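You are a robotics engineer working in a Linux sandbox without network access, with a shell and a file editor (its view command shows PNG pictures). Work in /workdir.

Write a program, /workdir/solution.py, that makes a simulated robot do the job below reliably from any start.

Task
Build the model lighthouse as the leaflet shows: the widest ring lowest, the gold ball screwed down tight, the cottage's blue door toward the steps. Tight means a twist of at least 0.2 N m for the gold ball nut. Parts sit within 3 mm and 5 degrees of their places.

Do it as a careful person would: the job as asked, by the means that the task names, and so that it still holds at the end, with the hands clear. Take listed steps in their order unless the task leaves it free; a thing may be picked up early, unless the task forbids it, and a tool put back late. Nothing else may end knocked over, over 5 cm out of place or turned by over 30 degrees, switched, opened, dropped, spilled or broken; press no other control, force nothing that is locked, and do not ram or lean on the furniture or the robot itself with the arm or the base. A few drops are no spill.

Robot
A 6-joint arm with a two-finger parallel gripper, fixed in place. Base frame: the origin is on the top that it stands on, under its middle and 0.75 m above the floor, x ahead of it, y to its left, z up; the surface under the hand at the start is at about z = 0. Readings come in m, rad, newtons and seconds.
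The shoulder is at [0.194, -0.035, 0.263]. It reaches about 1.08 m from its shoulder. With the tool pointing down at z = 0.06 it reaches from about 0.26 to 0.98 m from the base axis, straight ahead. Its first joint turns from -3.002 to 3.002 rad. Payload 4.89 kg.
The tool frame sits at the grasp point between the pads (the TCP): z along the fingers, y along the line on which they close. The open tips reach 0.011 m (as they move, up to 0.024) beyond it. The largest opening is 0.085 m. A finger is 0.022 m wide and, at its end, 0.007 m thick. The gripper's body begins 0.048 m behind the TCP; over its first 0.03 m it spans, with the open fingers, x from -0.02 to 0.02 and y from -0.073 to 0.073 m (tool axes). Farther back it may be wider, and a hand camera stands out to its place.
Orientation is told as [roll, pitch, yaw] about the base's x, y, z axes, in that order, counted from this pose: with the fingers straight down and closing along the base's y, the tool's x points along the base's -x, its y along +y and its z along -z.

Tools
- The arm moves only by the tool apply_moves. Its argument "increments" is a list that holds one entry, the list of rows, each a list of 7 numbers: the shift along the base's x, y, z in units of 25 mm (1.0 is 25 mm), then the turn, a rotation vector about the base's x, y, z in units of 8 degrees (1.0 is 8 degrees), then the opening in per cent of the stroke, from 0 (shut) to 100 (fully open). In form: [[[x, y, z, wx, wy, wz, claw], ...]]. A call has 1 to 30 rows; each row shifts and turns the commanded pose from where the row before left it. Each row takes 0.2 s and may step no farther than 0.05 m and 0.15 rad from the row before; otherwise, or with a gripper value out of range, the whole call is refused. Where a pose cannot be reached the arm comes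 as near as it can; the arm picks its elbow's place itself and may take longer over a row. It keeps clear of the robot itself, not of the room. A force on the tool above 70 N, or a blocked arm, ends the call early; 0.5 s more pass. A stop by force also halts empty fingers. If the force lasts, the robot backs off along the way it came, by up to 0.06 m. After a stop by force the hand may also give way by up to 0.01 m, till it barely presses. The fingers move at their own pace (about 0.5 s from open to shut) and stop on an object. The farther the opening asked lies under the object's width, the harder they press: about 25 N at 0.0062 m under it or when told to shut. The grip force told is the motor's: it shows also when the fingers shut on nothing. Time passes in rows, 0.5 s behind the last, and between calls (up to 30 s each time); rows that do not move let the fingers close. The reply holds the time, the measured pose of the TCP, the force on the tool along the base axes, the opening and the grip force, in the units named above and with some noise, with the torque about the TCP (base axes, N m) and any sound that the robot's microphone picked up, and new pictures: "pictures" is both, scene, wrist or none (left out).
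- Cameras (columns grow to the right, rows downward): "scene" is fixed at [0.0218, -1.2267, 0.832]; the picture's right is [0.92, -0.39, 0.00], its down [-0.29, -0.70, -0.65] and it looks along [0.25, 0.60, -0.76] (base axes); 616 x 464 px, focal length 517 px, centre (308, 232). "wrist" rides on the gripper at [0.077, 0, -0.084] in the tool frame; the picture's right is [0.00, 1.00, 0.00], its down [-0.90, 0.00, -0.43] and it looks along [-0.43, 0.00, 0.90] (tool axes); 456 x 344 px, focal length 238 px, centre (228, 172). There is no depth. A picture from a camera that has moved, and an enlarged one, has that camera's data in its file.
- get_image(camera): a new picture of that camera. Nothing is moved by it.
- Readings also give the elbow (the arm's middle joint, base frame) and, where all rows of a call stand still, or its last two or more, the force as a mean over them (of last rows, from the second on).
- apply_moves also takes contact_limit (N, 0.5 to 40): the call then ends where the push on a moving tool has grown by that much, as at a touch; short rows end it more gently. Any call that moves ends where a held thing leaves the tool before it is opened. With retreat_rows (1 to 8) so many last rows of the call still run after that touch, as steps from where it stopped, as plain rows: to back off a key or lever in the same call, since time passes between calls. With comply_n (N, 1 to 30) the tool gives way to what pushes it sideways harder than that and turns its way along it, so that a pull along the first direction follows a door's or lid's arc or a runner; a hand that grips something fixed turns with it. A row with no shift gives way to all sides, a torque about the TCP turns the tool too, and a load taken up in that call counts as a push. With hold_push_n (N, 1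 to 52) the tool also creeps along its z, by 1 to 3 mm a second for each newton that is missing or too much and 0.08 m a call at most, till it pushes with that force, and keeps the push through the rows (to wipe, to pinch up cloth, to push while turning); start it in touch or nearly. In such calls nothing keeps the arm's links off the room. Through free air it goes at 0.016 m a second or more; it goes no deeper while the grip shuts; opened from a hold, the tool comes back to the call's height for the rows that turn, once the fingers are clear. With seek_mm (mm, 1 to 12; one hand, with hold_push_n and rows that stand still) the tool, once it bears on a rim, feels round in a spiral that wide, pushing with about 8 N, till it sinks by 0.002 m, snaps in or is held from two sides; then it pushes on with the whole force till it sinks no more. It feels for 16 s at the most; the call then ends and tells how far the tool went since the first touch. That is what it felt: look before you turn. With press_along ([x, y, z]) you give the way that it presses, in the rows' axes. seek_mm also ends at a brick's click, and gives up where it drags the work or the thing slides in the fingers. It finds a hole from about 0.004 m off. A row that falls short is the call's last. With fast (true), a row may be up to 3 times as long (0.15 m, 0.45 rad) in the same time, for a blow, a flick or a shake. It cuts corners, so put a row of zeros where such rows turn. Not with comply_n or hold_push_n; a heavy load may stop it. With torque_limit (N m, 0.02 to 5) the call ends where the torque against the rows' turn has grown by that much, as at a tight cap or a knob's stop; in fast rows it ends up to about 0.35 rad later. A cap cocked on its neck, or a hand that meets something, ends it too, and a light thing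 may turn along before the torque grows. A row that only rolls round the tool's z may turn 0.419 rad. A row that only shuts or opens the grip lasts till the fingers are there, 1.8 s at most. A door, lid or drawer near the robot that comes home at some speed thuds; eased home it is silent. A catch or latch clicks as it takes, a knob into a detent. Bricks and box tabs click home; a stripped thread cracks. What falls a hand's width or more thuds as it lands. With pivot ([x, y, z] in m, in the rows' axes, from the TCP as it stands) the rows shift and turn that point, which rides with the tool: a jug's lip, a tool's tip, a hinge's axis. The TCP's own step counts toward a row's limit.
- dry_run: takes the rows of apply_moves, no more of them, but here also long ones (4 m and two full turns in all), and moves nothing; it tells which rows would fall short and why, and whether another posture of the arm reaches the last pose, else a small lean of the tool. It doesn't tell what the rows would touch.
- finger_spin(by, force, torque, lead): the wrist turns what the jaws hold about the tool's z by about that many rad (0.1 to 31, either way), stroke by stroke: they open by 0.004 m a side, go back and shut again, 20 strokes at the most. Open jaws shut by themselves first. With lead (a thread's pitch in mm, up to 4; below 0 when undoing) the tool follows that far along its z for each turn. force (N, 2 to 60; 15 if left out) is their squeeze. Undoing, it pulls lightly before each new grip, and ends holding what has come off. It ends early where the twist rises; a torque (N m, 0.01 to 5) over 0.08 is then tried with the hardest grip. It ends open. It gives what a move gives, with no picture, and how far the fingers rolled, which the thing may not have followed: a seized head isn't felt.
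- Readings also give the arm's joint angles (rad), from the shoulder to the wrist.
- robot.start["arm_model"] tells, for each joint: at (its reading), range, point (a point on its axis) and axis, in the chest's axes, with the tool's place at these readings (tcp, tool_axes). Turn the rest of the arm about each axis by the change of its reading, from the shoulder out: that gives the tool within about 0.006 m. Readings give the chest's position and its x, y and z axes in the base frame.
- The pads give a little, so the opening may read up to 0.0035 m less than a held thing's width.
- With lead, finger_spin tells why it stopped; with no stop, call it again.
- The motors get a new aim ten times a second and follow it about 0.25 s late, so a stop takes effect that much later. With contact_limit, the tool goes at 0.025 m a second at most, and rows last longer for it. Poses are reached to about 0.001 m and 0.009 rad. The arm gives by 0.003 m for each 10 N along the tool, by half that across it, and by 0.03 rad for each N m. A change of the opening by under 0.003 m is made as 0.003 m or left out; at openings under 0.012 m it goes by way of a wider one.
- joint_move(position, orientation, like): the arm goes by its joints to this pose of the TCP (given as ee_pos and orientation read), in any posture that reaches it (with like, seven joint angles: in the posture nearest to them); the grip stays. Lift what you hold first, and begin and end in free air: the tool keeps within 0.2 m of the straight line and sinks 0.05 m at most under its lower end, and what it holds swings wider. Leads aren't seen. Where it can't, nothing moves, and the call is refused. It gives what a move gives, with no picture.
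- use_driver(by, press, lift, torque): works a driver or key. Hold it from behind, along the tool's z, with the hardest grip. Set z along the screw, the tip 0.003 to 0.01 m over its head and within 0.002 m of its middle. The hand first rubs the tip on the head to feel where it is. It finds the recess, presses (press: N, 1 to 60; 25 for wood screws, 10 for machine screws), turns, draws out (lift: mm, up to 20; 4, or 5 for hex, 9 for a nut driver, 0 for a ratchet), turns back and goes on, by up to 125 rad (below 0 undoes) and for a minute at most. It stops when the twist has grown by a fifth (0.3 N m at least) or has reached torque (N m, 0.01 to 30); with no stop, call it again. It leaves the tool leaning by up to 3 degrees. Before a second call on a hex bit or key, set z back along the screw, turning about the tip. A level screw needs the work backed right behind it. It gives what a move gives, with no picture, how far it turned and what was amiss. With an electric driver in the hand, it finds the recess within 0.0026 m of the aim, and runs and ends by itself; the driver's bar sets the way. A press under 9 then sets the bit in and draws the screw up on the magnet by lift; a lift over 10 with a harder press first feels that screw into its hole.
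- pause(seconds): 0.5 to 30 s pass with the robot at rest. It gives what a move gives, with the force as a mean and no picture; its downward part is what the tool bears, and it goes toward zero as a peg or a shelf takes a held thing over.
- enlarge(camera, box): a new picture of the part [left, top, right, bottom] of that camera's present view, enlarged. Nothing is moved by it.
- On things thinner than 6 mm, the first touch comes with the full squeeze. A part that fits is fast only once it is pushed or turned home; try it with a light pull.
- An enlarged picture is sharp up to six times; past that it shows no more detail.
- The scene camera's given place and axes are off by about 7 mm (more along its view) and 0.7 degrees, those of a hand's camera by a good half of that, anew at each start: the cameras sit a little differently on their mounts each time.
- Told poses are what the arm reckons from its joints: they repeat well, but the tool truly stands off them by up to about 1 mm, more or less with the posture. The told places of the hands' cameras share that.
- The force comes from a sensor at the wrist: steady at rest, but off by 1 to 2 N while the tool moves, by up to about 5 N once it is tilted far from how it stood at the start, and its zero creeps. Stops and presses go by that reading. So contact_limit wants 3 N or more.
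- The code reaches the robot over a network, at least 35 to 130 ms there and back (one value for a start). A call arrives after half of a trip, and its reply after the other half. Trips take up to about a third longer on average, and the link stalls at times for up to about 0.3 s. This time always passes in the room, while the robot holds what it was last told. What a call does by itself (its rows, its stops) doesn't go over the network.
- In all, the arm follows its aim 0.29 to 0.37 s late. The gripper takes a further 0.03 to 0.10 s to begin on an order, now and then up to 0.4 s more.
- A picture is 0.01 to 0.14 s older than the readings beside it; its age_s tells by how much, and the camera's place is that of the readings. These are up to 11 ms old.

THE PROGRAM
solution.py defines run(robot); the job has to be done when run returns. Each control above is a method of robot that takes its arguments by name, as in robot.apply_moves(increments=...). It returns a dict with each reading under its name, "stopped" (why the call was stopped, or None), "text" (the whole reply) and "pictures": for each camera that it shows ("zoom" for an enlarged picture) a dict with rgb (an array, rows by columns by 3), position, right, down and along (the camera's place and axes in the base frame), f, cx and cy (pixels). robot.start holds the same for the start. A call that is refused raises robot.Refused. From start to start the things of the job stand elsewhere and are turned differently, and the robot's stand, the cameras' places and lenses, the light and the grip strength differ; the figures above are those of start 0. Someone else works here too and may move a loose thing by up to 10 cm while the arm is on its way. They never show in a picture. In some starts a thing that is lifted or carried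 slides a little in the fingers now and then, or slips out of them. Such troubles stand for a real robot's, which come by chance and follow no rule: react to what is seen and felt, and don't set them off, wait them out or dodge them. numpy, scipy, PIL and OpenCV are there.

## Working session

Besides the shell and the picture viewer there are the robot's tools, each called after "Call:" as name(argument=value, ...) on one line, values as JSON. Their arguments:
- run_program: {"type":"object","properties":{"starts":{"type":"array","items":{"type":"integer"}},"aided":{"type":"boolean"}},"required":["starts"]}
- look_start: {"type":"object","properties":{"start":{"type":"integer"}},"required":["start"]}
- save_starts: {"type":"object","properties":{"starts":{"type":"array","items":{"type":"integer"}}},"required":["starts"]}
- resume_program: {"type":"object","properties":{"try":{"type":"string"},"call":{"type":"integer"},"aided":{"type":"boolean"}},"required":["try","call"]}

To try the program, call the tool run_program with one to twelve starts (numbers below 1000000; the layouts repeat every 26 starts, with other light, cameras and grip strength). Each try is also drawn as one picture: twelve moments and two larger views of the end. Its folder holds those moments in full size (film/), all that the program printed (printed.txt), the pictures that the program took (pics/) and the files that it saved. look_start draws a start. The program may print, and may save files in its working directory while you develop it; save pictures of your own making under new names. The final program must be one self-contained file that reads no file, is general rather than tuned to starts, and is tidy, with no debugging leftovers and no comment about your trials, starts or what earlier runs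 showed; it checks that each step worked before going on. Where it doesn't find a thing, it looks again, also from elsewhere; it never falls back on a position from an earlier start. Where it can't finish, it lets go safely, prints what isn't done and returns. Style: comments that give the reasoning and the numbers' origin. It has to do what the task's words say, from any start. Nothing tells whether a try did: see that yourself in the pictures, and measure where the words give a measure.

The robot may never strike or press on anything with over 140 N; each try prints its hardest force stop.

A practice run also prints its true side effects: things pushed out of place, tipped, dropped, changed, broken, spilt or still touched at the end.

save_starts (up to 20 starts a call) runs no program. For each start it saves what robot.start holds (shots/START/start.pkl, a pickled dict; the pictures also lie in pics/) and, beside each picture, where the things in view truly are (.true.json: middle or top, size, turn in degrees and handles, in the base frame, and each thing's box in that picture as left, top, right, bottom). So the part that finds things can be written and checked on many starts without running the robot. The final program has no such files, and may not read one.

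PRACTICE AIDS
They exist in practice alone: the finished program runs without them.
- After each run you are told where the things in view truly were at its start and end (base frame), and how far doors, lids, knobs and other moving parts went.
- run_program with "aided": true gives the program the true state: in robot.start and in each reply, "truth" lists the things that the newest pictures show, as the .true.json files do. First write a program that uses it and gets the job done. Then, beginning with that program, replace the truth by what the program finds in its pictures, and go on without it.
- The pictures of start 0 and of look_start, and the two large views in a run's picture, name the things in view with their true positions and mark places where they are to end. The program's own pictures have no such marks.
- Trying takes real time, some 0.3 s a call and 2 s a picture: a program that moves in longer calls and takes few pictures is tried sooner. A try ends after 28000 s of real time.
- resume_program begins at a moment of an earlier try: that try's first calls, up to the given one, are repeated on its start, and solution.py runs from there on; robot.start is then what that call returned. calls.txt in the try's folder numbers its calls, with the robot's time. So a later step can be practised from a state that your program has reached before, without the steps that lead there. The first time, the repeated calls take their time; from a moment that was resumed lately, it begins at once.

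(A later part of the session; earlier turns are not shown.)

```bash
cd /workdir; cat > tab.py <<'E'
import json,pickle,numpy as np
T={}
for i in range(26):
    d={}
    for c in('wrist','scene'):
        for t in json.load(open(f'shots/{i}/pics/000_{c}.true.json'))['things']: d[t['name']]=t
    T[i]=d
names=sorted({n for d in T.values() for n in d})
for n in names:
    if 'fan' in n or 'mosq' in n: continue
    print(n,[ (T[i][n].get('tilt')) if n in T[i] else None for i in range(26)], {tuple(T[i][n]['size']) for i in range(26) if n in T[i]})
for i in range(26):
    s=pickle.load(open(f'shots/{i}/start.pkl','rb'))
    print(i,s['ee_pos'],s['orientation'],s['pictures']['scene']['position'],s['pictures']['scene']['f'],s['pictures']['wrist']['f'], s['pictures']['scene']['rgb'].shape, T[i].get('lighthouse ring board',{}).get('centre'),T[i].get('lighthouse ring board',{}).get('yaw'), s['joint angles'][0], s['joint angles'][-1])
print([ (n,T[2][n]) for n in T[2] if 'fan' in n or 'mosq' in n])
E
python3 tab.py
cat > solution.py <<'E'
import numpy as np
def run(robot):
    print([a for a in dir(robot) if not a.startswith('_')])
    for box in ([320,0,616,210],[330,20,450,110],[420,30,530,120],[500,40,616,130],[325,75,440,170],[410,90,520,185],[460,130,560,210],[240,200,390,310],[70,100,230,280],[380,180,530,360]):
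        r=robot.enlarge(camera='scene',box=box)
        p=r['pictures']['zoom']
        print(p['rgb'].shape,p['f'],p['cx'],p['cy'],r['time'] if 'time' in r else r.keys())
    print(r['text'])
E
```

```text
cottage roof [0, 0, 0, 0, 0, 0, 0, 0, 0, 0, 0, 0, 0, 0, 0, 0, 0, 0, 0, 0, 0, 30, 0, 0, 0, 0] {(0.058, 0.044, 0.033)}
gallery [0, 0, 0, 0, 0, 0, 0, 0, 0, 0, 0, 0, 0, 0, 0, 0, 0, 0, 14, 0, 0, 0, 0, 0, 0, 0] {(0.058, 0.058, 0.016)}
gold ball nut [0, 85, 0, 0, 85, 0, 0, 0, 0, 0, 0, 85, 0, 0, 0, 0, 0, 0, 0, 0, 0, 0, 0, 0, 116, 0] {(0.026, 0.026, 0.023)}
grey model rock [0, 0, 0, 0, 0, 0, 0, 0, 0, 0, 0, 0, 0, 0, 0, 0, 0, 0, 0, 0, 0, 0, 0, 0, 0, 0] {(0.221, 0.15, 0.223)}
lantern glass [0, 0, 0, 0, 0, 0, 0, 0, 0, 0, 0, 0, 0, 0, 0, 0, 0, 0, 0, 20, 19, 0, 0, 0, 17, 0] {(0.038, 0.038, 0.032)}
lighthouse ring board [0, None, None, 0, 0, None, 0, 0, None, None, None, 0, 0, 0, None, None, None, 0, 0, None, 0, 0, 0, 0, None, None] {(0.18, 0.26, 0.008)}
middle white tower ring [16, 15, 0, 0, 0, 0, 0, 0, 0, 0, 15, 0, 15, 0, 16, 16, 0, 0, 0, 14, 0, 0, 0, 0, 0, 0] {(0.051, 0.051, 0.026)}
narrow red tower ring [0, 0, 0, 0, 0, 0, 0, 0, 0, 0, 0, 0, 0, 0, 0, 0, 0, 0, 0, 0, 0, 0, 0, 0, 0, 0] {(0.046, 0.046, 0.026)}
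narrowest white tower ring [0, 0, 0, 0, 0, 0, 0, 0, 0, 0, 21, 0, 22, 0, 0, 0, 0, 23, 0, 0, 0, 0, 0, 0, 0, 0] {(0.042, 0.042, 0.026)}
round red roof [0, 0, 0, 0, 0, 0, 0, 0, 0, 0, 0, 0, 0, 0, 0, 0, 0, 0, 0, 0, 0, 0, 0, 0, 0, 0] {(0.048, 0.048, 0.021)}
white cottage [0, 0, 0, 0, 0, 14, 0, 0, 0, 12, 13, 14, 0, 0, 12, 0, 0, 0, 15, 12, 0, 15, 10, 0, 0, 0] {(0.052, 0.038, 0.03)}
wide red tower ring [0, 0, 0, 0, 13, 0, 13, 0, 0, 12, 0, 15, 12, 0, 0, 0, 13, 0, 0, 0, 0, 0, 0, 0, 0, 0] {(0.055, 0.055, 0.026)}
widest white tower ring [12, 0, 0, 14, 13, 12, 0, 15, 0, 0, 0, 0, 0, 0, 0, 0, 15, 0, 14, 15, 0, 0, 0, 0, 0, 0] {(0.06, 0.06, 0.026)}
yellow lens [0, 0, 0, 90, 0, 0, 0, 90, 0, 0, 0, 0, 90, 0, 0, 0, 0, 90, 0, 0, 90, 0, 90, 0, 0, 0] {(0.02, 0.02, 0.024)}
0 [0.0587, -0.5399, 0.2642] [0.0, 0.0, 0.0] [ 0.0218 -1.2267  0.832 ] 517.1 238.5 (464, 616, 3) [0.246, -0.317, 0.004] -83.0 -1.824 -1.824
1 [0.4262, -0.4097, 0.2826] [-0.002, 0.0, 0.002] [-0.0347 -1.3686  0.6498] 548.7 238.5 (464, 616, 3) None None -1.087 -1.089
2 [0.4166, -0.1746, 0.2791] [0.0, 0.0, 0.0] [ 0.0023 -0.6693  1.0584] 597.5 238.5 (464, 616, 3) None None -0.799 -0.799
3 [0.064, -0.5126, 0.2939] [0.0, 0.0, -0.002] [-0.0069 -0.7201  1.066 ] 558.0 238.5 (464, 616, 3) [0.25, -0.267, 0.004] -93.0 -1.827 -1.827
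4 [0.3856, -0.2281, 0.3344] [0.0, 0.0, 0.0] [ 0.0267 -0.3896  1.0794] 526.8 238.5 (464, 616, 3) [0.3, -0.27, 0.004] -90.0 -0.955 -0.955
5 [0.2816, -0.52, 0.3157] [0.0, 0.0, -0.002] [ 0.3625 -0.4911  1.1124] 637.4 238.5 (464, 616, 3) None None -1.407 -1.407
6 [0.2235, -0.4026, 0.2585] [0.0, 0.0, -0.002] [-0.1499 -1.2308  0.718 ] 582.8 238.5 (464, 616, 3) [0.3, -0.27, 0.004] -90.0 -1.499 -1.497
7 [0.5302, 0.0576, 0.3006] [0.0, 0.003, 0.002] [ 0.4477 -0.4332  1.1102] 522.2 238.5 (464, 616, 3) [0.438, -0.014, 0.004] -45.0 -0.164 -0.168
8 [0.3337, -0.4481, 0.3132] [-0.004, 0.002, 0.0] [-0.1474 -0.8519  1.0596] 536.5 238.5 (464, 616, 3) None None -1.279 -1.279
9 [-0.0163, -0.5697, 0.27] [0.0, 0.0, 0.0] [ 0.0506 -0.6775  1.0834] 634.8 238.5 (464, 616, 3) None None -1.939 -1.939
10 [0.466, -0.1682, 0.2657] [0.0, 0.0, 0.0] [-0.1358 -0.3838  1.3948] 637.4 238.5 (464, 616, 3) None None -0.703 -0.703
11 [0.3468, -0.537, 0.292] [0.0, 0.0, 0.0] [ 0.0135 -0.8141  1.0502] 563.0 238.5 (464, 616, 3) [0.293, -0.32, 0.004] -89.0 -1.302 -1.302
12 [0.2616, -0.4878, 0.2552] [0.0, 0.0, 0.0] [-0.2409 -0.7062  1.0394] 572.2 238.5 (464, 616, 3) [0.202, -0.319, 0.004] -90.0 -1.435 -1.435
13 [0.5468, -0.2883, 0.3403] [0.0, 0.0, 0.0] [ 0.4831 -0.637   1.0249] 619.9 238.5 (464, 616, 3) [0.458, -0.038, 0.004] -56.0 -0.773 -0.773
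14 [-0.232, -0.7411, 0.2262] [-0.003, 0.003, 0.0] [ 0.0351 -0.8689  1.1136] 557.1 238.5 (464, 616, 3) None None -2.115 -2.115
15 [-0.0116, -0.5518, 0.2569] [0.0, 0.0, -0.001] [-0.0176 -0.4507  1.0772] 574.3 238.5 (464, 616, 3) None None -1.943 -1.941
16 [0.4594, -0.178, 0.3148] [-0.002, -0.002, 0.0] [-0.0107 -0.7222  1.0822] 546.0 238.5 (464, 616, 3) None None -0.73 -0.73
17 [0.2155, -0.4442, 0.3371] [0.0, 0.002, -0.002] [-0.0749 -1.1684  0.8319] 571.5 238.5 (464, 616, 3) [0.3, -0.27, 0.004] -90.0 -1.522 -1.52
18 [0.4601, 0.0574, 0.2663] [0.0, 0.0, 0.0] [ 0.5027 -0.4909  1.1029] 565.3 238.5 (464, 616, 3) [0.438, -0.014, 0.004] -45.0 -0.195 -0.195
19 [0.4012, -0.4573, 0.2519] [0.0, 0.0, 0.0] [-0.1548 -0.5608  1.0685] 637.4 238.5 (464, 616, 3) None None -1.168 -1.168
20 [0.4367, -0.0843, 0.3427] [0.0, 0.0, 0.0] [ 0.408  -0.519   1.0655] 637.4 238.5 (464, 616, 3) [0.457, -0.032, 0.004] -45.0 -0.574 -0.574
21 [0.4301, -0.3883, 0.3189] [0.0, 0.002, 0.0] [-0.1318 -0.8755  1.3565] 637.4 238.5 (464, 616, 3) [0.3, -0.32, 0.004] -90.0 -1.061 -1.061
22 [0.5374, 0.0261, 0.3437] [0.002, 0.0, -0.003] [ 0.8522 -0.82    0.8825] 504.0 238.5 (464, 616, 3) [0.455, -0.04, 0.004] -43.0 -0.23 -0.227
23 [0.3205, -0.3773, 0.3016] [0.0, 0.0, 0.002] [-0.0303 -0.6566  1.0727] 621.9 238.5 (464, 616, 3) [0.3, -0.32, 0.004] -90.0 -1.264 -1.265
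24 [0.355, -0.4074, 0.3297] [0.0, 0.0, -0.002] [ 0.641  -1.0546  0.6581] 569.3 238.5 (464, 616, 3) None None -1.213 -1.211
25 [0.0657, -0.63, 0.3302] [0.0, 0.0, -0.002] [-0.0017 -0.4486  1.0898] 637.4 238.5 (464, 616, 3) None None -1.775 -1.775
[('desk fan vanes', {'name': 'desk fan vanes', 'centre': [0.445, 0.06, 0.265], 'moves': 'turns', 'axis': [0.97, 0.26, 0.0], 'pivot': [0.47, 0.067, 0.265], 'now': 0.0, 'shut_open': [0.0, 180.0], 'box': [0, 19, 11, 37]}), ('desk fan plug', {'name': 'desk fan plug', 'centre': [0.688, -0.12, 0.15], 'size': [0.036, 0.04, 0.043], 'yaw': -90.0, 'tilt': 90, 'foot_top_z': [0.13, 0.17]}), ('desk fan', {'name': 'desk fan', 'centre': [0.485, 0.071, 0.2], 'size': [0.268, 0.22, 0.399], 'yaw': -75.0, 'tilt': 0, 'foot_top_z': [0.0, 0.399], 'handles': [[0.48, 0.07, 0.138]], 'box': [0, 24, 72, 123]})]
```

Call:
run_program(starts=[2])

```text
start 2: the program ran to its end; ended at 1 s after 10 calls; force stops 0; side effects: none; picture: runs/003_start2/film.png
truly, at the start (base frame, m): grey model rock middle [0.269, -0.598, 0.112], turned 103.0 degrees; widest white tower ring middle [0.423, -0.23, 0.021], turned 71.0 degrees; wide red tower ring middle [0.215, -0.314, 0.021], turned -90.0 degrees; middle white tower ring middle [0.396, -0.338, 0.021], turned -89.0 degrees; narrow red tower ring middle [0.3, -0.226, 0.021], turned -90.0 degrees; narrowest white tower ring middle [0.234, -0.23, 0.021], turned 138.0 degrees; gallery middle [0.3, -0.314, 0.016], turned -90.0 degrees; yellow lens middle [0.231, -0.85, 0.02], turned 5.0 degrees; lantern glass middle [0.21, -0.9, 0.024], turned -90.0 degrees; round red roof middle [0.306, -0.792, 0.019], turned 11.0 degrees; white cottage middle [0.411, -0.833, 0.023], turned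 53.0 degrees; cottage roof middle [0.176, -0.833, 0.025], turned 8.0 degrees; gold ball nut middle [0.29, -0.862, 0.02], turned -137.0 degrees; desk fan vanes middle [0.445, 0.06, 0.265], turned to 0.0 degrees (shut 0.0, open 180.0); desk fan plug middle [0.688, -0.12, 0.15], turned -90.0 degrees; desk fan middle [0.485, 0.071, 0.2], turned -75.0 degrees
truly, at the end (base frame, m): grey model rock middle [0.269, -0.598, 0.112], turned 103.0 degrees; widest white tower ring middle [0.423, -0.23, 0.021], turned 71.0 degrees; wide red tower ring middle [0.215, -0.314, 0.021], turned -90.0 degrees; middle white tower ring middle [0.396, -0.338, 0.021], turned -89.0 degrees; narrow red tower ring middle [0.3, -0.226, 0.021], turned -90.0 degrees; narrowest white tower ring middle [0.234, -0.23, 0.021], turned 138.0 degrees; gallery middle [0.3, -0.314, 0.016], turned -90.0 degrees; yellow lens middle [0.231, -0.85, 0.02], turned 5.0 degrees; lantern glass middle [0.21, -0.9, 0.024], turned -90.0 degrees; round red roof middle [0.306, -0.792, 0.019], turned 11.0 degrees; white cottage middle [0.411, -0.833, 0.023], turned 53.0 degrees; cottage roof middle [0.176, -0.833, 0.025], turned 8.0 degrees; gold ball nut middle [0.29, -0.862, 0.02], turned -137.0 degrees; desk fan vanes middle [0.445, 0.06, 0.265], turned to 0.0 degrees (shut 0.0, open 180.0); desk fan plug middle [0.688, -0.12, 0.15], turned -90.0 degrees; desk fan middle [0.485, 0.071, 0.2], turned -75.0 degrees
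truly, parts that move: desk fan vanes turns from 0 (shut) to 180 (open) degrees: 0 at the start, 0 to 0 on the way, 0 at the end
['Refused', 'start']
(464, 616, 3) 1243.4 -25.0 482.8 dict_keys(['stopped', 'text', '2.08 times; it has an f, cx and cy of its own', 'pictures'])
(464, 616, 3) 3067.1 -112.9 1089.3 dict_keys(['stopped', 'text', '5.13 times; it has an f, cx and cy of its own', 'pictures'])
(464, 616, 3) 3080.4 -553.0 1041.4 dict_keys(['stopped', 'text', '5.16 times; it has an f, cx and cy of its own', 'pictures'])
(464, 616, 3) 3080.4 -971.9 989.9 dict_keys(['stopped', 'text', '5.16 times; it has an f, cx and cy of its own', 'pictures'])
(464, 616, 3) 2918.3 -55.9 766.8 dict_keys(['stopped', 'text', '4.88 times; it has an f, cx and cy of its own', 'pictures'])
(464, 616, 3) 2918.3 -458.8 693.6 dict_keys(['stopped', 'text', '4.88 times; it has an f, cx and cy of its own', 'pictures'])
(464, 616, 3) 3465.4 -863.6 591.6 dict_keys(['stopped', 'text', '5.80 times; it has an f, cx and cy of its own', 'pictures'])
(464, 616, 3) 2453.7 279.3 137.5 dict_keys(['stopped', 'text', '4.11 times; it has an f, cx and cy of its own', 'pictures'])
(464, 616, 3) 1540.2 715.3 340.3 dict_keys(['stopped', 'text', '2.58 times; it has an f, cx and cy of its own', 'pictures'])
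(464, 616, 3) 1540.2 -70.9 134.0 dict_keys(['stopped', 'text', '2.58 times; it has an f, cx and cy of its own', 'pictures'])
2.58 times; it has an f, cx and cy of its own
```

```bash
cd /workdir; ls -R runs; cat runs/003_start2/calls.txt; cat > mont.py <<'E'
import sys,numpy as np
from PIL import Image
def mont(files,out,cols=3,scale=1):
    ims=[Image.open(f).convert('RGB') for f in files]
    w=max(i.width for i in ims);h=max(i.height for i in ims)
    w=int(w*scale);h=int(h*scale)
    rows=(len(ims)+cols-1)//cols
    M=Image.new('RGB',(w*cols,h*rows))
    for k,i in enumerate(ims):
        if scale!=1:i=i.resize((int(i.width*scale),int(i.height*scale)),Image.LANCZOS)
        M.paste(i,((k%cols)*w,(k//cols)*h))
    M.save(out)
if __name__=='__main__':
    mont(sys.argv[4:],sys.argv[1],int(sys.argv[2]),float(sys.argv[3]))
E
python3 mont.py v/a.png 3 1 $(ls runs/003_start2/pics/*zoom*.png | head -9)
```

```text
runs:
003_start2

runs/003_start2:
calls.txt
film
film.png
pics
printed.txt
solution.py

runs/003_start2/film:
00_0s.png
01_0s.png
02_0s.png
03_0s.png
04_0s.png
05_0s.png
06_1s.png
07_1s.png
08_1s.png
09_1s.png
10_1s.png
11_1s.png

runs/003_start2/pics:
000_scene.json
000_scene.png
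000_wrist.json
000_wrist.png
001_zoom.json
001_zoom.png
002_zoom.json
002_zoom.png
003_zoom.json
003_zoom.png
004_zoom.json
004_zoom.png
005_zoom.json
005_zoom.png
006_zoom.json
006_zoom.png
007_zoom.json
007_zoom.png
008_zoom.json
008_zoom.png
009_zoom.json
009_zoom.png
010_zoom.json
010_zoom.png
1 0.0 s enlarge
2 0.1 s enlarge
3 0.2 s enlarge
4 0.2 s enlarge
5 0.3 s enlarge
6 0.3 s enlarge
7 0.4 s enlarge
8 0.5 s enlarge
9 0.5 s enlarge
10 0.6 s enlarge
```

View /workdir/v/a.png

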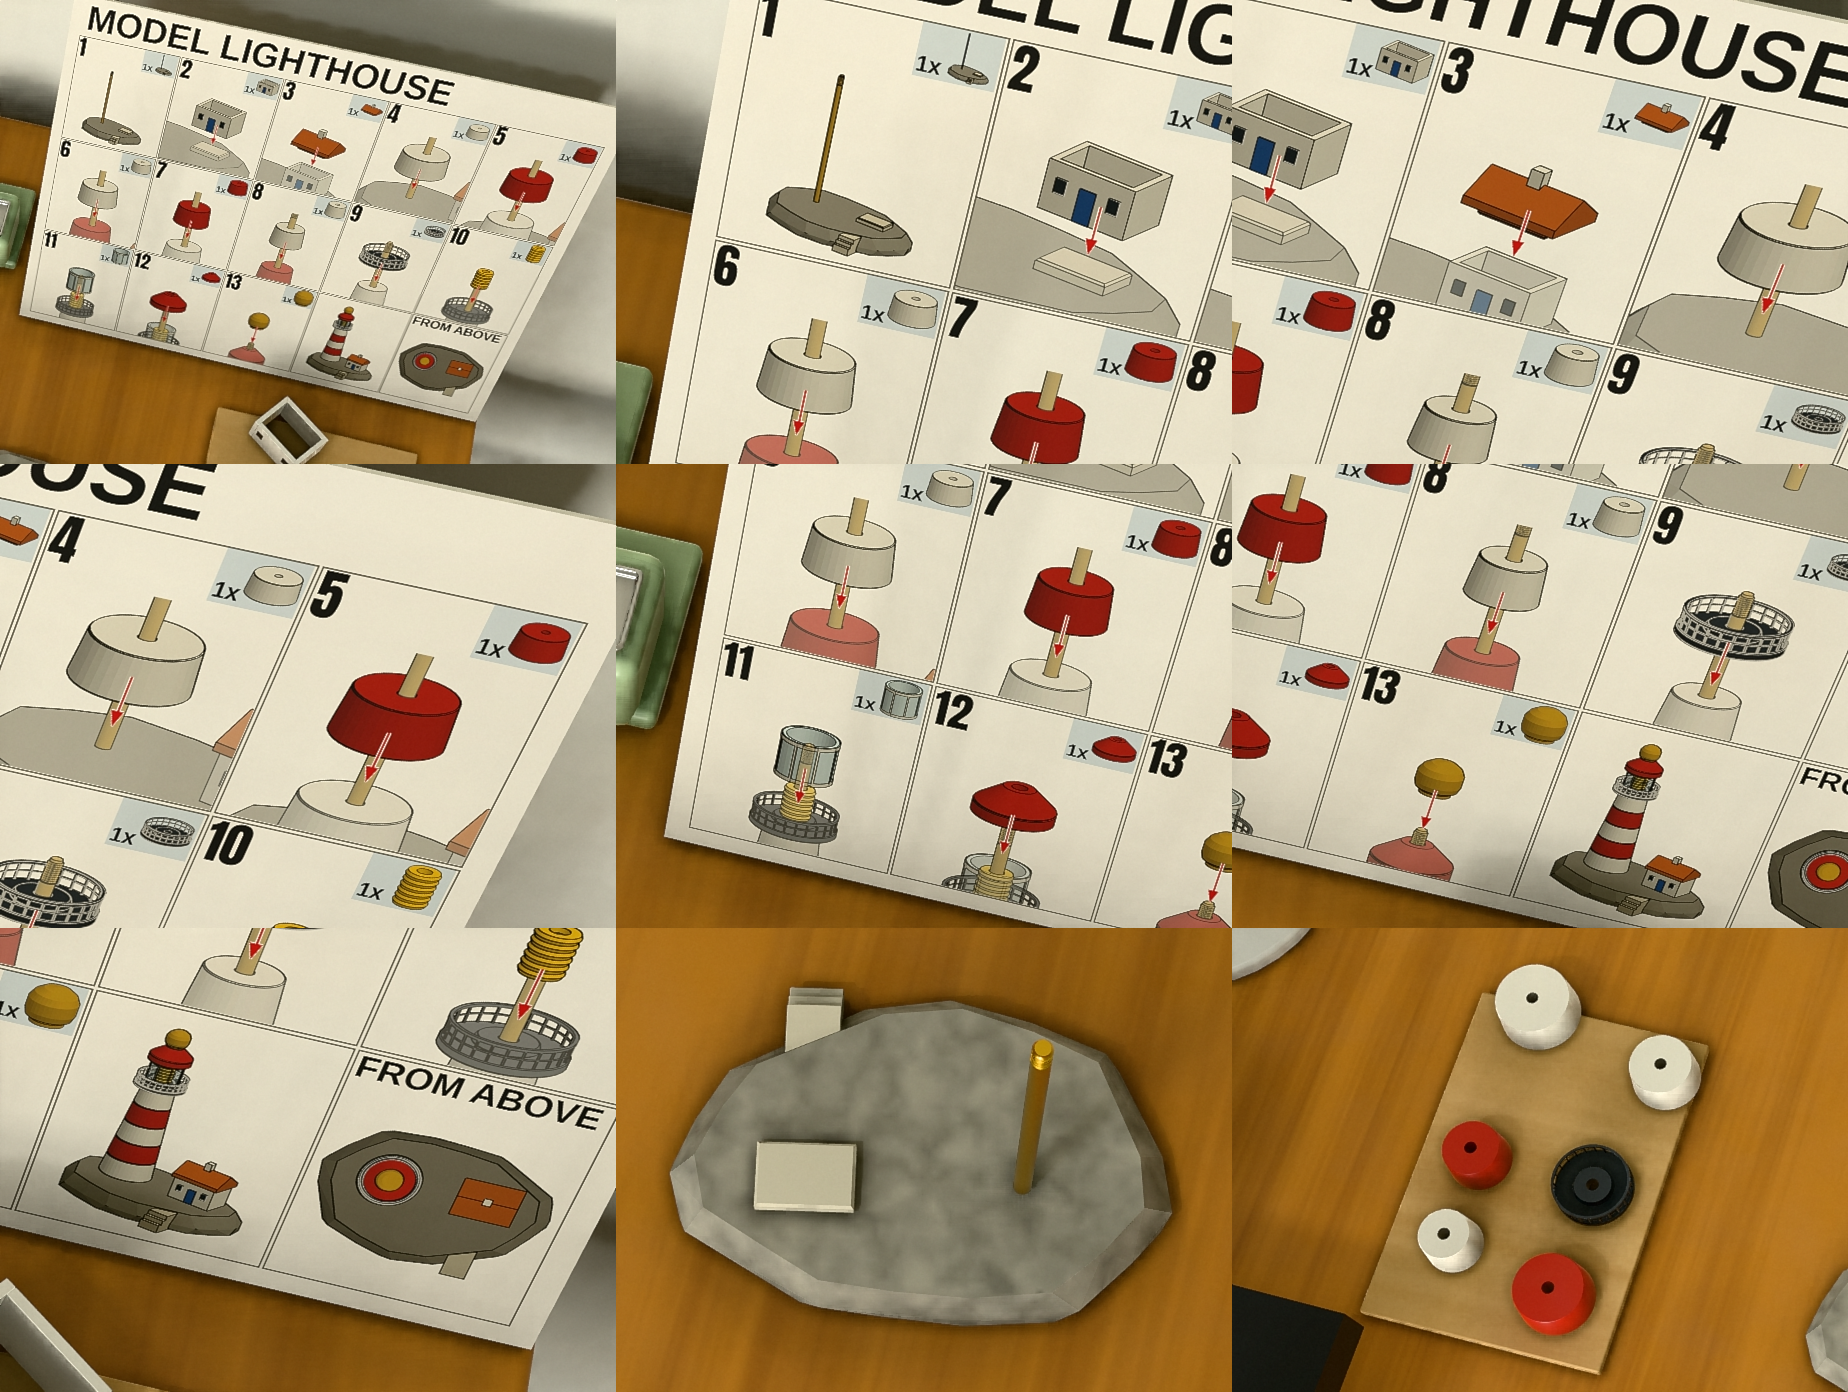

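View /workdir/runs/003_start2/film.png

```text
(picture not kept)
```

```bash
cd /workdir; mkdir -p src; cat > src/x_base.py <<'E'
import numpy as np, time, os, pickle
from scipy.spatial.transform import Rotation as Rot
R0=np.diag([-1.,1.,-1.])
def rotv(v): return Rot.from_rotvec(v).as_matrix()
def logR(R): return Rot.from_matrix(R).as_rotvec()
def Rz(a): return rotv([0,0,a])
def Ry(a): return rotv([0,a,0])
def toolR(yaw,tilt=0.): # tilt>0: fingers point toward +x(yaw), camera on the upper side when yaw side is flipped
    return Rz(yaw)@Ry(tilt)@R0
class X:
    def __init__(s,robot):
        s.robot=robot; s.r=robot.start; s.claw=100.; s.log=[]
        s.upd(s.r)
    def upd(s,r):
        if 'ee_pos' in r:
            s.r=r; s.p=np.array(r['ee_pos']); s.R=Rot.from_euler('xyz',r['orientation']).as_matrix()@R0
        if r.get('truth'): s.truth={**getattr(s,'truth',{}),**{t['name']:t for t in r['truth']}}
        return r
    def rows(s,p,R,step=0.04,astep=0.12,p0=None,R0_=None):
        p0=s.p if p0 is None else p0; R0_=s.R if R0_ is None else R0_
        d=np.array(p)-p0; w=logR(R@R0_.T)
        n=int(max(1,np.ceil(np.linalg.norm(d)/step),np.ceil(np.linalg.norm(w)/astep)))
        return [[*(d/n/0.025),*(w/n/np.radians(8)),s.claw] for _ in range(n)]
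    def go(s,p,R=None,step=0.04,astep=0.12,still=1,**kw):
        R=s.R if R is None else R
        rows=s.rows(p,R,step,astep)+[[0,0,0,0,0,0,s.claw]]*still
        while rows:
            r=s.upd(s.robot.apply_moves(increments=[[list(map(float,x)) for x in rows[:30]]],**kw)); rows=rows[30:]
            if r['stopped']: print('STOP',r['stopped']); break
        return r
    def grip(s,w):
        s.claw=float(np.clip(w/0.085*100,0,100))
        return s.upd(s.robot.apply_moves(increments=[[[0,0,0,0,0,0,s.claw]]]))
    def pic(s,cam='wrist',tag=''):
        r=s.upd(s.robot.get_image(camera=cam)); p=r['pictures'][cam]; s.log.append(dict(tag=tag,cam=cam,pic=p,truth=r.get('truth'),p=s.p,R=s.R,r={k:v for k,v in s.r.items() if k not in('pictures','truth')})); s.last=p; return p
    def camnom(s):
        return dict(position=s.p+s.R@[0.077,0,-0.084],right=s.R@[0,1,0],down=s.R@[-0.9026,0,-0.4305],along=s.R@[-0.4305,0,0.9026],f=238.5,cx=228,cy=172)
    def zoom(s,P,size,cam='wrist',tag=''):
        c=s.camnom() if cam=='wrist' else s.robot.start['pictures']['scene']
        d=np.array(P)-c['position']; z=d@c['along']; u=c['cx']+c['f']*(d@c['right'])/z; v=c['cy']+c['f']*(d@c['down'])/z
        h=max(c['cy']/6,size/2*c['f']/z); w=h*c['cx']/c['cy']
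        u=np.clip(u,w,2*c['cx']-w); v=np.clip(v,h,2*c['cy']-h)
        r=s.upd(s.robot.enlarge(camera=cam,box=[float(u-w),float(v-h),float(u+w),float(v+h)])); p=r['pictures']['zoom']
        s.log.append(dict(tag=tag,cam=cam+'zoom',pic=p,truth=r.get('truth'),p=s.p,R=s.R,r={k:v for k,v in s.r.items() if k not in('pictures','truth')})); return p
    def save(s): pickle.dump(s.log,open('log.pkl','wb'))
E
cat > src/e1.py <<'E'
def run(robot):
    x=X(robot); print(os.getcwd(), os.path.exists('/workdir/src'))
    T=dict(x.truth)
    t0=time.time()
    r=x.go([0.3,-0.4,0.33],toolR(0)); print(r['text'],time.time()-t0); print({k:v for k,v in r.items() if k not in('text','pictures','truth')})
    for n in ['widest white tower ring','wide red tower ring','middle white tower ring','narrow red tower ring','narrowest white tower ring','gallery','yellow lens','lantern glass','round red roof','white cottage','cottage roof','gold ball nut']:
        c=np.array(T[n]['centre'])
        if n=='yellow lens':
            x.go([x.p[0],x.p[1],0.3]); x.go([c[0],c[1],0.3])
        for yaw,tilt,dz,dx in((0,0,0.07,0.0),(np.pi/2,0,0.06,0.08)):
            R=toolR(yaw,tilt)
            x.go(c+[0,0,dz]+R@[dx*0.5,0,0]+(R@[-0.07,0,0] if dx==0 else 0),R)
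            t0=time.time()
            x.zoom(c,max(T[n]['size'])*1.3,tag=n); print(n,x.p,x.r['orientation'],time.time()-t0)
    x.save()
E
cat src/x_base.py src/e1.py > solution.py
```

```text
(no output)
```

Call:
run_program(starts=[2], aided=true)

```text
start 2: the program ran to its end; ended at 88 s after 51 calls; force stops 0; side effects: none; picture: runs/004_start2/film.png
truly, at the start (base frame, m): grey model rock middle [0.269, -0.598, 0.112], turned 103.0 degrees; widest white tower ring middle [0.423, -0.23, 0.021], turned 71.0 degrees; wide red tower ring middle [0.215, -0.314, 0.021], turned -90.0 degrees; middle white tower ring middle [0.396, -0.338, 0.021], turned -89.0 degrees; narrow red tower ring middle [0.3, -0.226, 0.021], turned -90.0 degrees; narrowest white tower ring middle [0.234, -0.23, 0.021], turned 138.0 degrees; gallery middle [0.3, -0.314, 0.016], turned -90.0 degrees; yellow lens middle [0.231, -0.85, 0.02], turned 5.0 degrees; lantern glass middle [0.21, -0.9, 0.024], turned -90.0 degrees; round red roof middle [0.306, -0.792, 0.019], turned 11.0 degrees; white cottage middle [0.411, -0.833, 0.023], turned 53.0 degrees; cottage roof middle [0.176, -0.833, 0.025], turned 8.0 degrees; gold ball nut middle [0.29, -0.862, 0.02], turned -137.0 degrees; desk fan vanes middle [0.445, 0.06, 0.265], turned to 0.0 degrees (shut 0.0, open 180.0); desk fan plug middle [0.688, -0.12, 0.15], turned -90.0 degrees; desk fan middle [0.485, 0.071, 0.2], turned -75.0 degrees
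truly, at the end (base frame, m): grey model rock middle [0.269, -0.598, 0.112], turned 103.0 degrees; widest white tower ring middle [0.423, -0.23, 0.021], turned 71.0 degrees; narrowest white tower ring middle [0.234, -0.23, 0.021], turned 138.0 degrees; yellow lens middle [0.231, -0.85, 0.02], turned 5.0 degrees; lantern glass middle [0.21, -0.9, 0.024], turned -90.0 degrees; round red roof middle [0.306, -0.792, 0.019], turned 11.0 degrees; white cottage middle [0.411, -0.833, 0.023], turned 53.0 degrees; cottage roof middle [0.176, -0.833, 0.025], turned 8.0 degrees; gold ball nut middle [0.29, -0.862, 0.02], turned -137.0 degrees; lighthouse parts board middle [0.3, -0.86, 0.004], turned -90.0 degrees; lighthouse leaflet middle [0.57, -0.785, 0.133], turned -90.0 degrees; mosquito heater switch middle [0.51, -0.51, 0.025], turned to -7.0 degrees (shut -7.0, open 7.0); mosquito mat heater middle [0.558, -0.52, 0.028], turned -90.0 degrees
truly, parts that move: desk fan vanes turns from 0 (shut) to 180 (open) degrees: 0 at the start, 0 to 0 on the way, 0 at the end; mosquito heater switch turns from -7 (shut) to 7 (open) degrees: -7 at the start, -7 to -7 on the way, -7 at the end; desk fan speed dial turns from 0 (shut) to 120 (open) degrees: 0 at the start, 0 to 0 on the way, 0 at the end
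ed': None, 'time': 2.3, 'ee_pos': [0.2994, -0.4001, 0.3298], 'orientation': [0.0, 0.0, 0.0], 'ft_force': [-0.3, -0.3, 0.4], 'wrist_torque': [0.04, -0.06, 0.0], 'opening': 0.0852, 'grip_force': 0.0, 'joint angles': [-1.323, -0.066, 0.0, 1.934, 1.868, 1.571, -1.323], 'elbow': [0.06, 0.0289, 0.6872], "joints allow a turn about the tool's z of": [4.363, -1.745], 'chest position': [0.0, 0.0, 0.263], 'chest axes': [[1.0, -0.0001, 0.0], [0.0001, 1.0, 0.0], [0.0, 0.0, 1.0]]}
widest white tower ring [ 0.4932 -0.2295  0.0916] [0.0, 0.002, 0.0] 0.5698893070220947
widest white tower ring [ 0.4232 -0.2704  0.0807] [0.0, -0.002, 1.567] 0.36681413650512695
wide red tower ring [ 0.284  -0.3137  0.0901] [-0.003, 0.002, 0.005] 0.4166240692138672
wide red tower ring [ 0.2181 -0.3543  0.0819] [0.007, 0.0, 1.562] 0.3275794982910156
middle white tower ring [ 0.464  -0.338   0.0915] [-0.004, -0.003, 0.007] 0.5062174797058105
middle white tower ring [ 0.3948 -0.3781  0.0817] [0.0, -0.002, 1.573] 0.31052565574645996
narrow red tower ring [ 0.3703 -0.2257  0.092 ] [-0.004, 0.002, 0.002] 0.4111924171447754
narrow red tower ring [ 0.3003 -0.2662  0.0806] [0.007, 0.005, 1.569] 0.30280137062072754
narrowest white tower ring [ 0.304  -0.2299  0.09  ] [-0.005, -0.007, 0.0] 0.3935692310333252
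narrowest white tower ring [ 0.2341 -0.2705  0.0825] [0.0, 0.002, 1.567] 0.29440808296203613
gallery [ 0.3701 -0.3136  0.0859] [0.002, 0.003, 0.007] 0.40351128578186035
gallery [ 0.3    -0.3546  0.0764] [0.004, -0.002, 1.569] 0.33246874809265137
yellow lens [ 0.3009 -0.85    0.0894] [0.007, -0.002, 0.002] 0.4023118019104004
yellow lens [ 0.2334 -0.8905  0.0797] [-0.007, 0.0, 1.532] 0.41467738151550293
lantern glass [ 0.2798 -0.8974  0.0942] [-0.005, 0.005, 0.004] 0.48841023445129395
lantern glass [ 0.2797 -0.8975  0.0943] [-0.005, 0.005, 0.004] 0.3150634765625
round red roof [ 0.3764 -0.7917  0.0891] [0.002, -0.004, -0.005] 0.36062073707580566
round red roof [ 0.3064 -0.8324  0.0785] [0.0, -0.002, 1.571] 0.4196469783782959
white cottage [ 0.4639 -0.831   0.0913] [-0.004, 0.007, 0.152] 0.3212087154388428
white cottage [ 0.4499 -0.8397  0.0892] [-0.007, 0.005, 0.504] 0.31404614448547363
cottage roof [ 0.2457 -0.833   0.0954] [-0.002, -0.004, -0.002] 0.2957901954650879
cottage roof [ 0.1804 -0.8717  0.0863] [0.0, 0.0, 1.471] 0.41062474250793457
gold ball nut [ 0.3604 -0.862   0.0902] [0.002, 0.007, 0.005] 0.3264133930206299
gold ball nut [ 0.3041 -0.8919  0.082 ] [0.0, 0.002, 1.234] 0.39186644554138184
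```

```bash
cd /workdir; ls runs/004_start2; head -30 runs/004_start2/printed.txt; cat runs/004_start2/calls.txt | head -60 | tr '\n' ';'; python3 mont.py v/a.png 4 1 $(ls runs/004_start2/pics/*zoom*.png | head -12);  python3 mont.py v/b.png 4 1 $(ls runs/004_start2/pics/*zoom*.png | tail -12)
```

```text
calls.txt
film
film.png
log.pkl
pics
printed.txt
solution.py
/workdir/runs/004_start2 True
time: 2.3
ee_pos: [0.2994, -0.4001, 0.3298]
orientation: [0.0, 0.0, 0.0]
ft_force: [-0.3, -0.3, 0.4]
wrist_torque: [0.04, -0.06, 0.0]
opening: 0.0852
grip_force: 0.0
joint angles: [-1.323, -0.066, 0.0, 1.934, 1.868, 1.571, -1.323]
elbow: [0.06, 0.0289, 0.6872]
joints allow a turn about the tool's z of: [4.363, -1.745]
chest position: [0.0, 0.0, 0.263]
chest axes: [[1.0, -0.0001, 0.0], [0.0001, 1.0, 0.0], [0.0, 0.0, 1.0]] 1.381124496459961
{'stopped': None, 'time': 2.3, 'ee_pos': [0.2994, -0.4001, 0.3298], 'orientation': [0.0, 0.0, 0.0], 'ft_force': [-0.3, -0.3, 0.4], 'wrist_torque': [0.04, -0.06, 0.0], 'opening': 0.0852, 'grip_force': 0.0, 'joint angles': [-1.323, -0.066, 0.0, 1.934, 1.868, 1.571, -1.323], 'elbow': [0.06, 0.0289, 0.6872], "joints allow a turn about the tool's z of": [4.363, -1.745], 'chest position': [0.0, 0.0, 0.263], 'chest axes': [[1.0, -0.0001, 0.0], [0.0001, 1.0, 0.0], [0.0, 0.0, 1.0]]}
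widest white tower ring [ 0.4932 -0.2295  0.0916] [0.0, 0.002, 0.0] 0.5698893070220947
widest white tower ring [ 0.4232 -0.2704  0.0807] [0.0, -0.002, 1.567] 0.36681413650512695
wide red tower ring [ 0.284  -0.3137  0.0901] [-0.003, 0.002, 0.005] 0.4166240692138672
wide red tower ring [ 0.2181 -0.3543  0.0819] [0.007, 0.0, 1.562] 0.3275794982910156
middle white tower ring [ 0.464  -0.338   0.0915] [-0.004, -0.003, 0.007] 0.5062174797058105
middle white tower ring [ 0.3948 -0.3781  0.0817] [0.0, -0.002, 1.573] 0.31052565574645996
narrow red tower ring [ 0.3703 -0.2257  0.092 ] [-0.004, 0.002, 0.002] 0.4111924171447754
narrow red tower ring [ 0.3003 -0.2662  0.0806] [0.007, 0.005, 1.569] 0.30280137062072754
narrowest white tower ring [ 0.304  -0.2299  0.09  ] [-0.005, -0.007, 0.0] 0.3935692310333252
narrowest white tower ring [ 0.2341 -0.2705  0.0825] [0.0, 0.002, 1.567] 0.29440808296203613
gallery [ 0.3701 -0.3136  0.0859] [0.002, 0.003, 0.007] 0.40351128578186035
gallery [ 0.3    -0.3546  0.0764] [0.004, -0.002, 1.569] 0.33246874809265137
yellow lens [ 0.3009 -0.85    0.0894] [0.007, -0.002, 0.002] 0.4023118019104004
yellow lens [ 0.2334 -0.8905  0.0797] [-0.007, 0.0, 1.532] 0.41467738151550293
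lantern glass [ 0.2798 -0.8974  0.0942] [-0.005, 0.005, 0.004] 0.48841023445129395
lantern glass [ 0.2797 -0.8975  0.0943] [-0.005, 0.005, 0.004] 0.3150634765625
1 2.3 s apply_moves;2 5.1 s apply_moves;3 5.1 s enlarge;4 8.9 s apply_moves;5 9.0 s enlarge;6 12.8 s apply_moves;7 12.8 s enlarge;8 16.7 s apply_moves;9 16.8 s enlarge;10 20.5 s apply_moves;11 20.7 s enlarge;12 24.5 s apply_moves;13 24.5 s enlarge;14 28.3 s apply_moves;15 28.3 s enlarge;16 32.0 s apply_moves;17 32.1 s enlarge;18 35.9 s apply_moves;19 35.9 s enlarge;20 39.6 s apply_moves;21 39.7 s enlarge;22 43.4 s apply_moves;23 43.5 s enlarge;24 47.2 s apply_moves;25 47.3 s enlarge;26 49.4 s apply_moves;27 52.8 s apply_moves;28 56.3 s apply_moves;29 56.4 s enlarge;30 60.1 s apply_moves;31 60.1 s enlarge;32 63.8 s apply_moves;33 63.9 s enlarge;34 64.8 s apply_moves;35 64.9 s enlarge;36 66.8 s apply_moves;37 66.9 s enlarge;38 70.7 s apply_moves;39 70.7 s enlarge;40 74.1 s apply_moves;41 74.1 s enlarge;42 75.7 s apply_moves;43 75.7 s enlarge;44 77.9 s apply_moves;45 78.0 s enlarge;46 81.5 s apply_moves;47 81.6 s enlarge;48 85.1 s apply_moves;49 85.2 s enlarge;50 88.3 s apply_moves;51 88.3 s enlarge;
```

View /workdir/v/a.png

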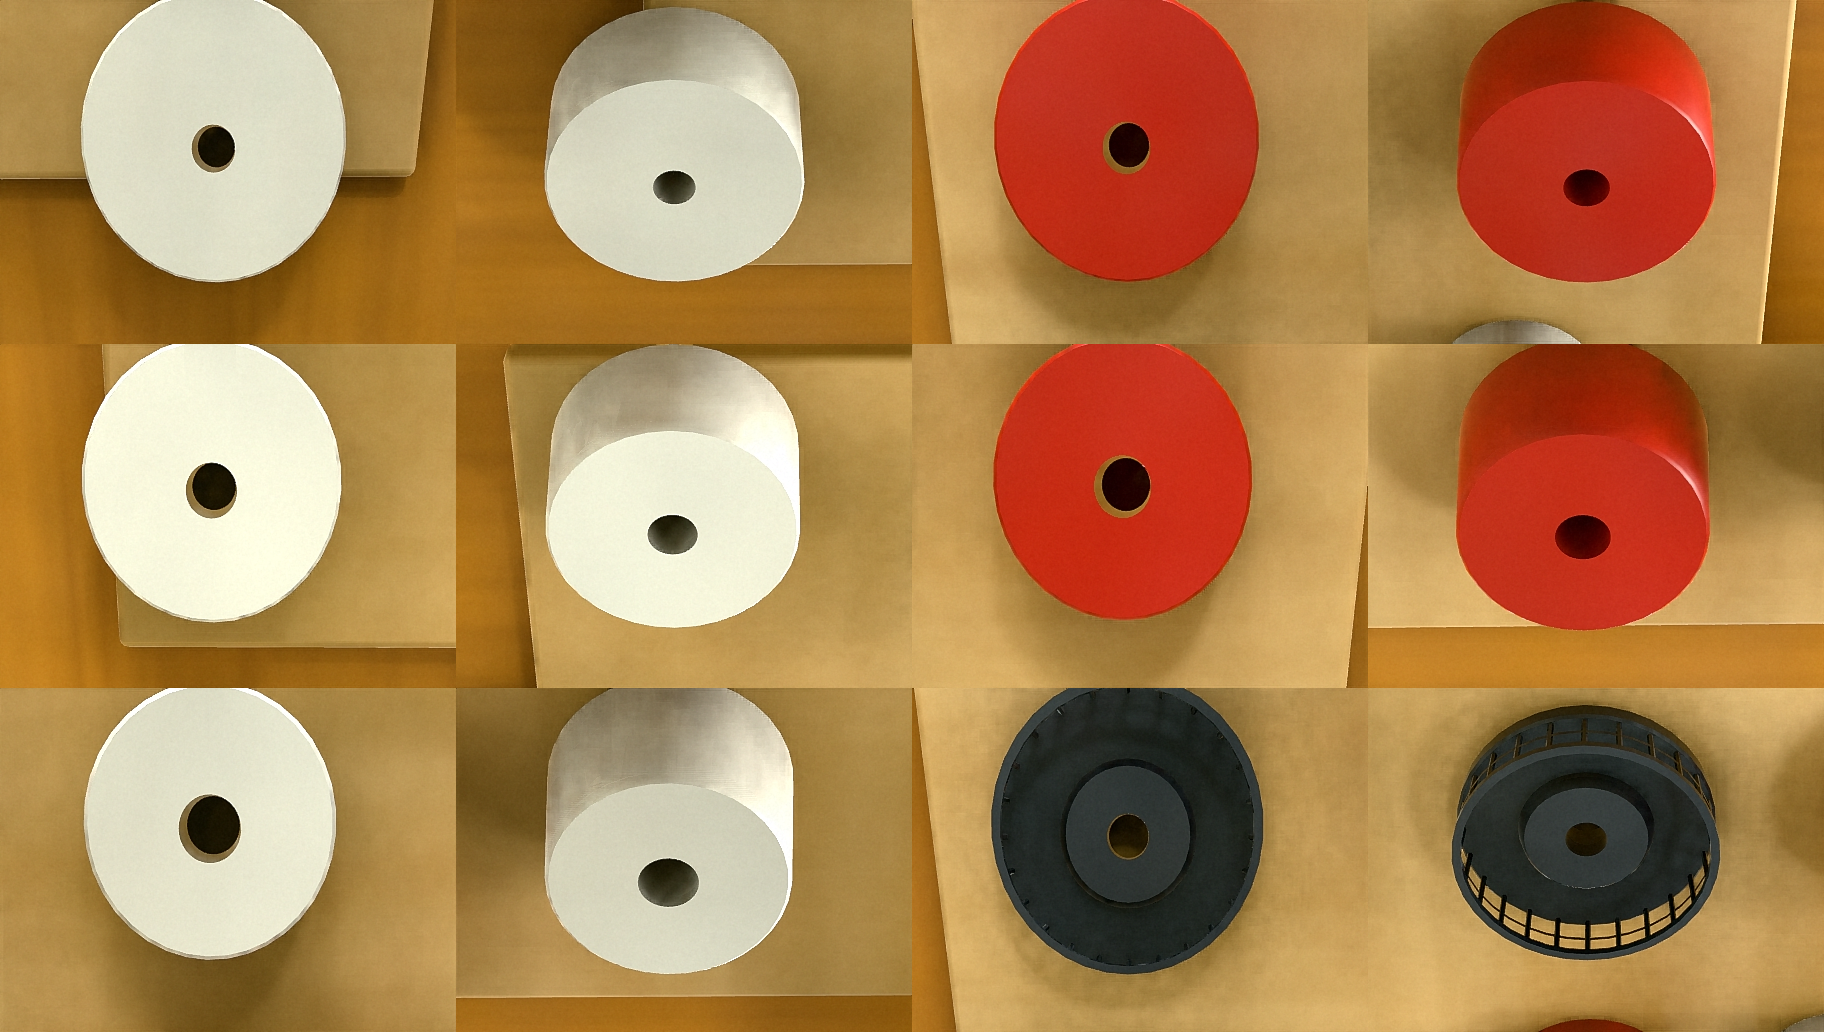

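View /workdir/v/b.png

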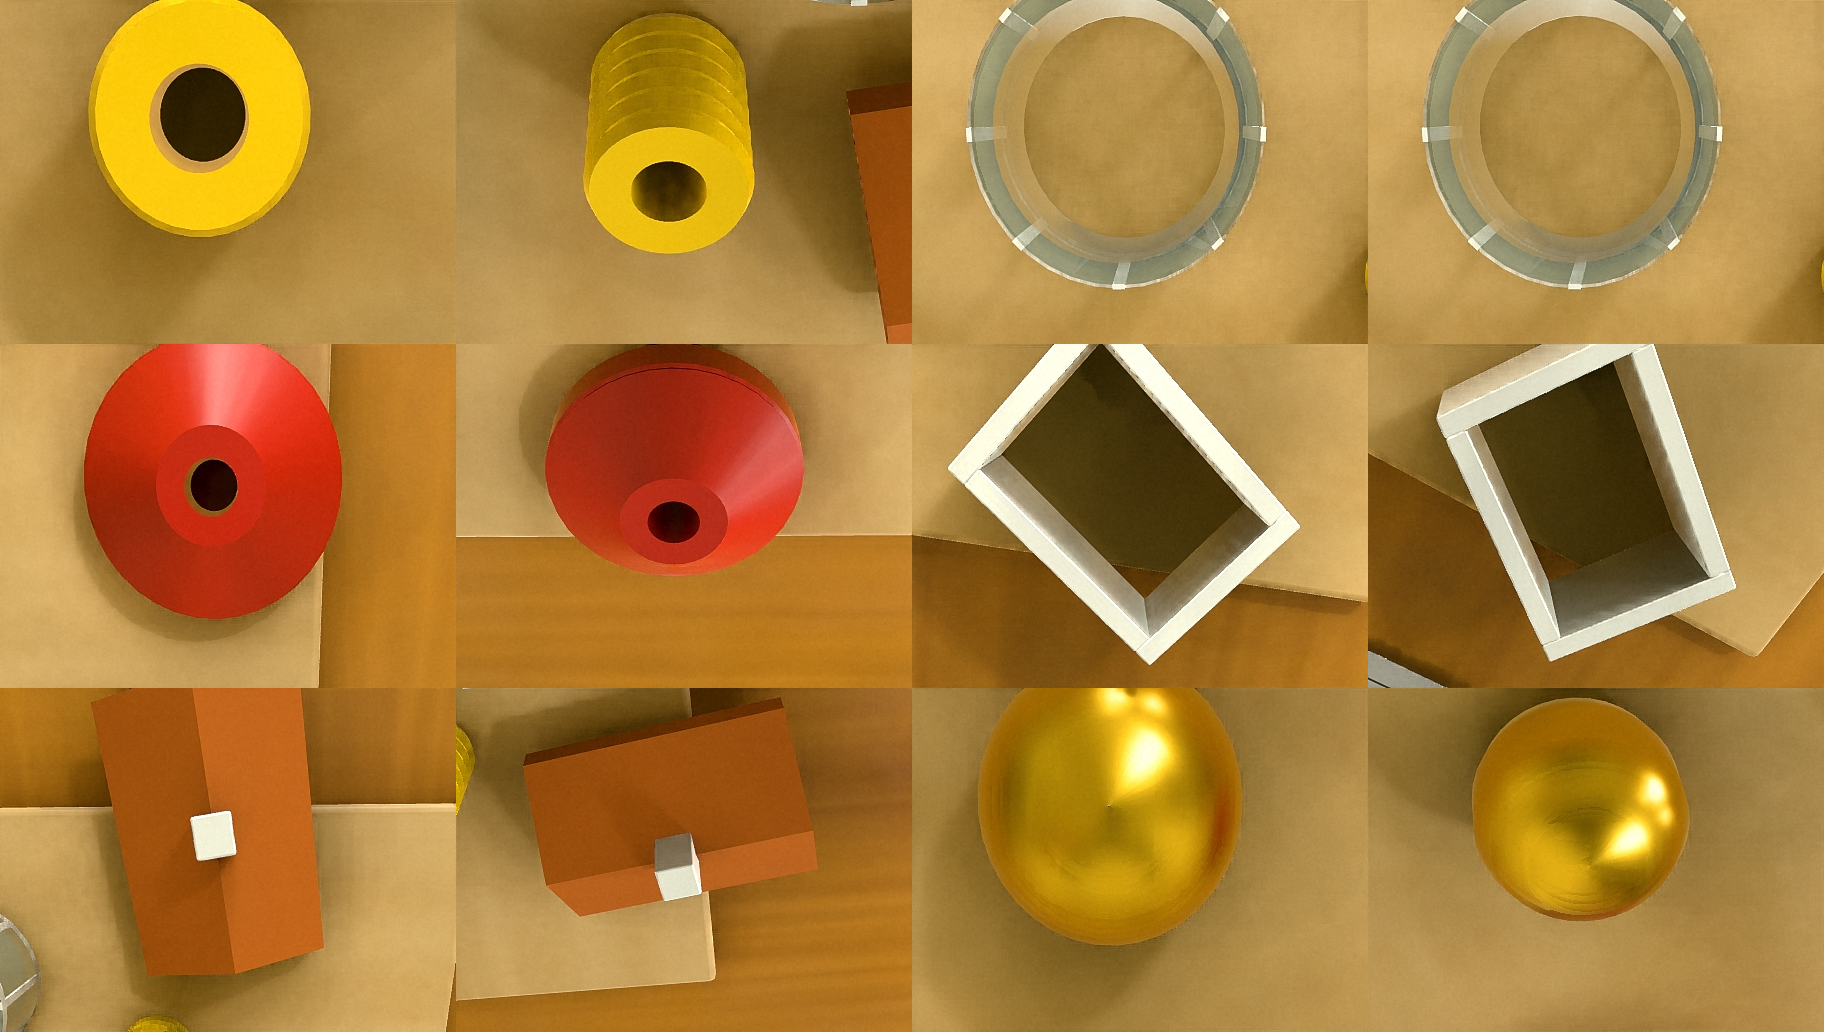

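View /workdir/runs/004_start2/film.png

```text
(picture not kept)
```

```bash
cd /workdir; python3 mont.py v/a.png 6 0.7 $(for i in $(seq 0 25); do echo shots/$i/pics/000_wrist.png; done); python3 -c "
import pickle
L=pickle.load(open('runs/004_start2/log.pkl','rb'))
S={}
for l in L:
    for t in l['truth'] or []: S[t['name']]=t
for n,t in S.items():
    if 'leaf' in n or 'board' in n or 'mosq' in n or 'fan' in n: print(t)
print({k:v for k,v in L[0]['pic'].items() if k!='rgb'})
"
```

```text
{'name': 'lighthouse ring board', 'centre': [0.3, -0.27, 0.004], 'size': [0.18, 0.26, 0.008], 'yaw': -90.0, 'tilt': 0, 'foot_top_z': [0.0, 0.008]}
{'name': 'desk fan plug', 'centre': [0.688, -0.12, 0.15], 'size': [0.036, 0.04, 0.043], 'yaw': -90.0, 'tilt': 90, 'foot_top_z': [0.13, 0.17]}
{'name': 'mosquito mat heater plug', 'centre': [0.688, -0.35, 0.15], 'size': [0.036, 0.04, 0.043], 'yaw': -90.0, 'tilt': 90, 'foot_top_z': [0.13, 0.17]}
{'name': 'mosquito heater switch', 'centre': [0.51, -0.51, 0.025], 'handles': [[0.506, -0.51, 0.016]], 'moves': 'turns', 'axis': [0.0, -1.0, 0.0], 'pivot': [0.511, -0.51, 0.025], 'now': -7.0, 'shut_open': [-7.0, 7.0]}
{'name': 'mosquito mat heater cord', 'centre': [0.646, -0.4, 0.027], 'corners': [[0.674, -0.343, 0.029], [0.602, -0.52, 0.007], [0.602, -0.52, 0.007], [0.677, -0.345, 0.057]], 'top_z': 0.12}
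{'name': 'mosquito mat heater', 'centre': [0.558, -0.52, 0.028], 'size': [0.08, 0.085, 0.055], 'yaw': -90.0, 'tilt': 0, 'foot_top_z': [0.0, 0.055]}
{'name': 'desk fan speed dial', 'centre': [0.417, 0.053, 0.047], 'handles': [[0.417, 0.053, 0.046]], 'moves': 'turns', 'axis': [0.0, 0.0, -1.0], 'pivot': [0.417, 0.053, 0.036], 'now': 0.0, 'shut_open': [0.0, 120.0]}
{'name': 'desk fan', 'centre': [0.485, 0.071, 0.2], 'size': [0.268, 0.22, 0.399], 'yaw': -75.0, 'tilt': 0, 'foot_top_z': [0.0, 0.399], 'handles': [[0.48, 0.07, 0.138]]}
{'name': 'lighthouse parts board', 'centre': [0.3, -0.86, 0.004], 'size': [0.18, 0.26, 0.008], 'yaw': -90.0, 'tilt': 0, 'foot_top_z': [0.0, 0.008]}
{'name': 'lighthouse leaflet', 'centre': [0.57, -0.785, 0.133], 'size': [0.42, 0.193, 0.265], 'yaw': -90.0, 'tilt': 0, 'foot_top_z': [0.0, 0.265]}
{'position': array([ 0.4164, -0.229 ,  0.1754]), 'right': array([0.0011, 1.    , 0.0012]), 'down': array([ 0.9025, -0.0014,  0.4306]), 'along': array([ 4.306e-01,  5.000e-04, -9.025e-01]), 'f': 629.1, 'cx': 230.2, 'cy': 438.1, 'age_s': 0.085}
```

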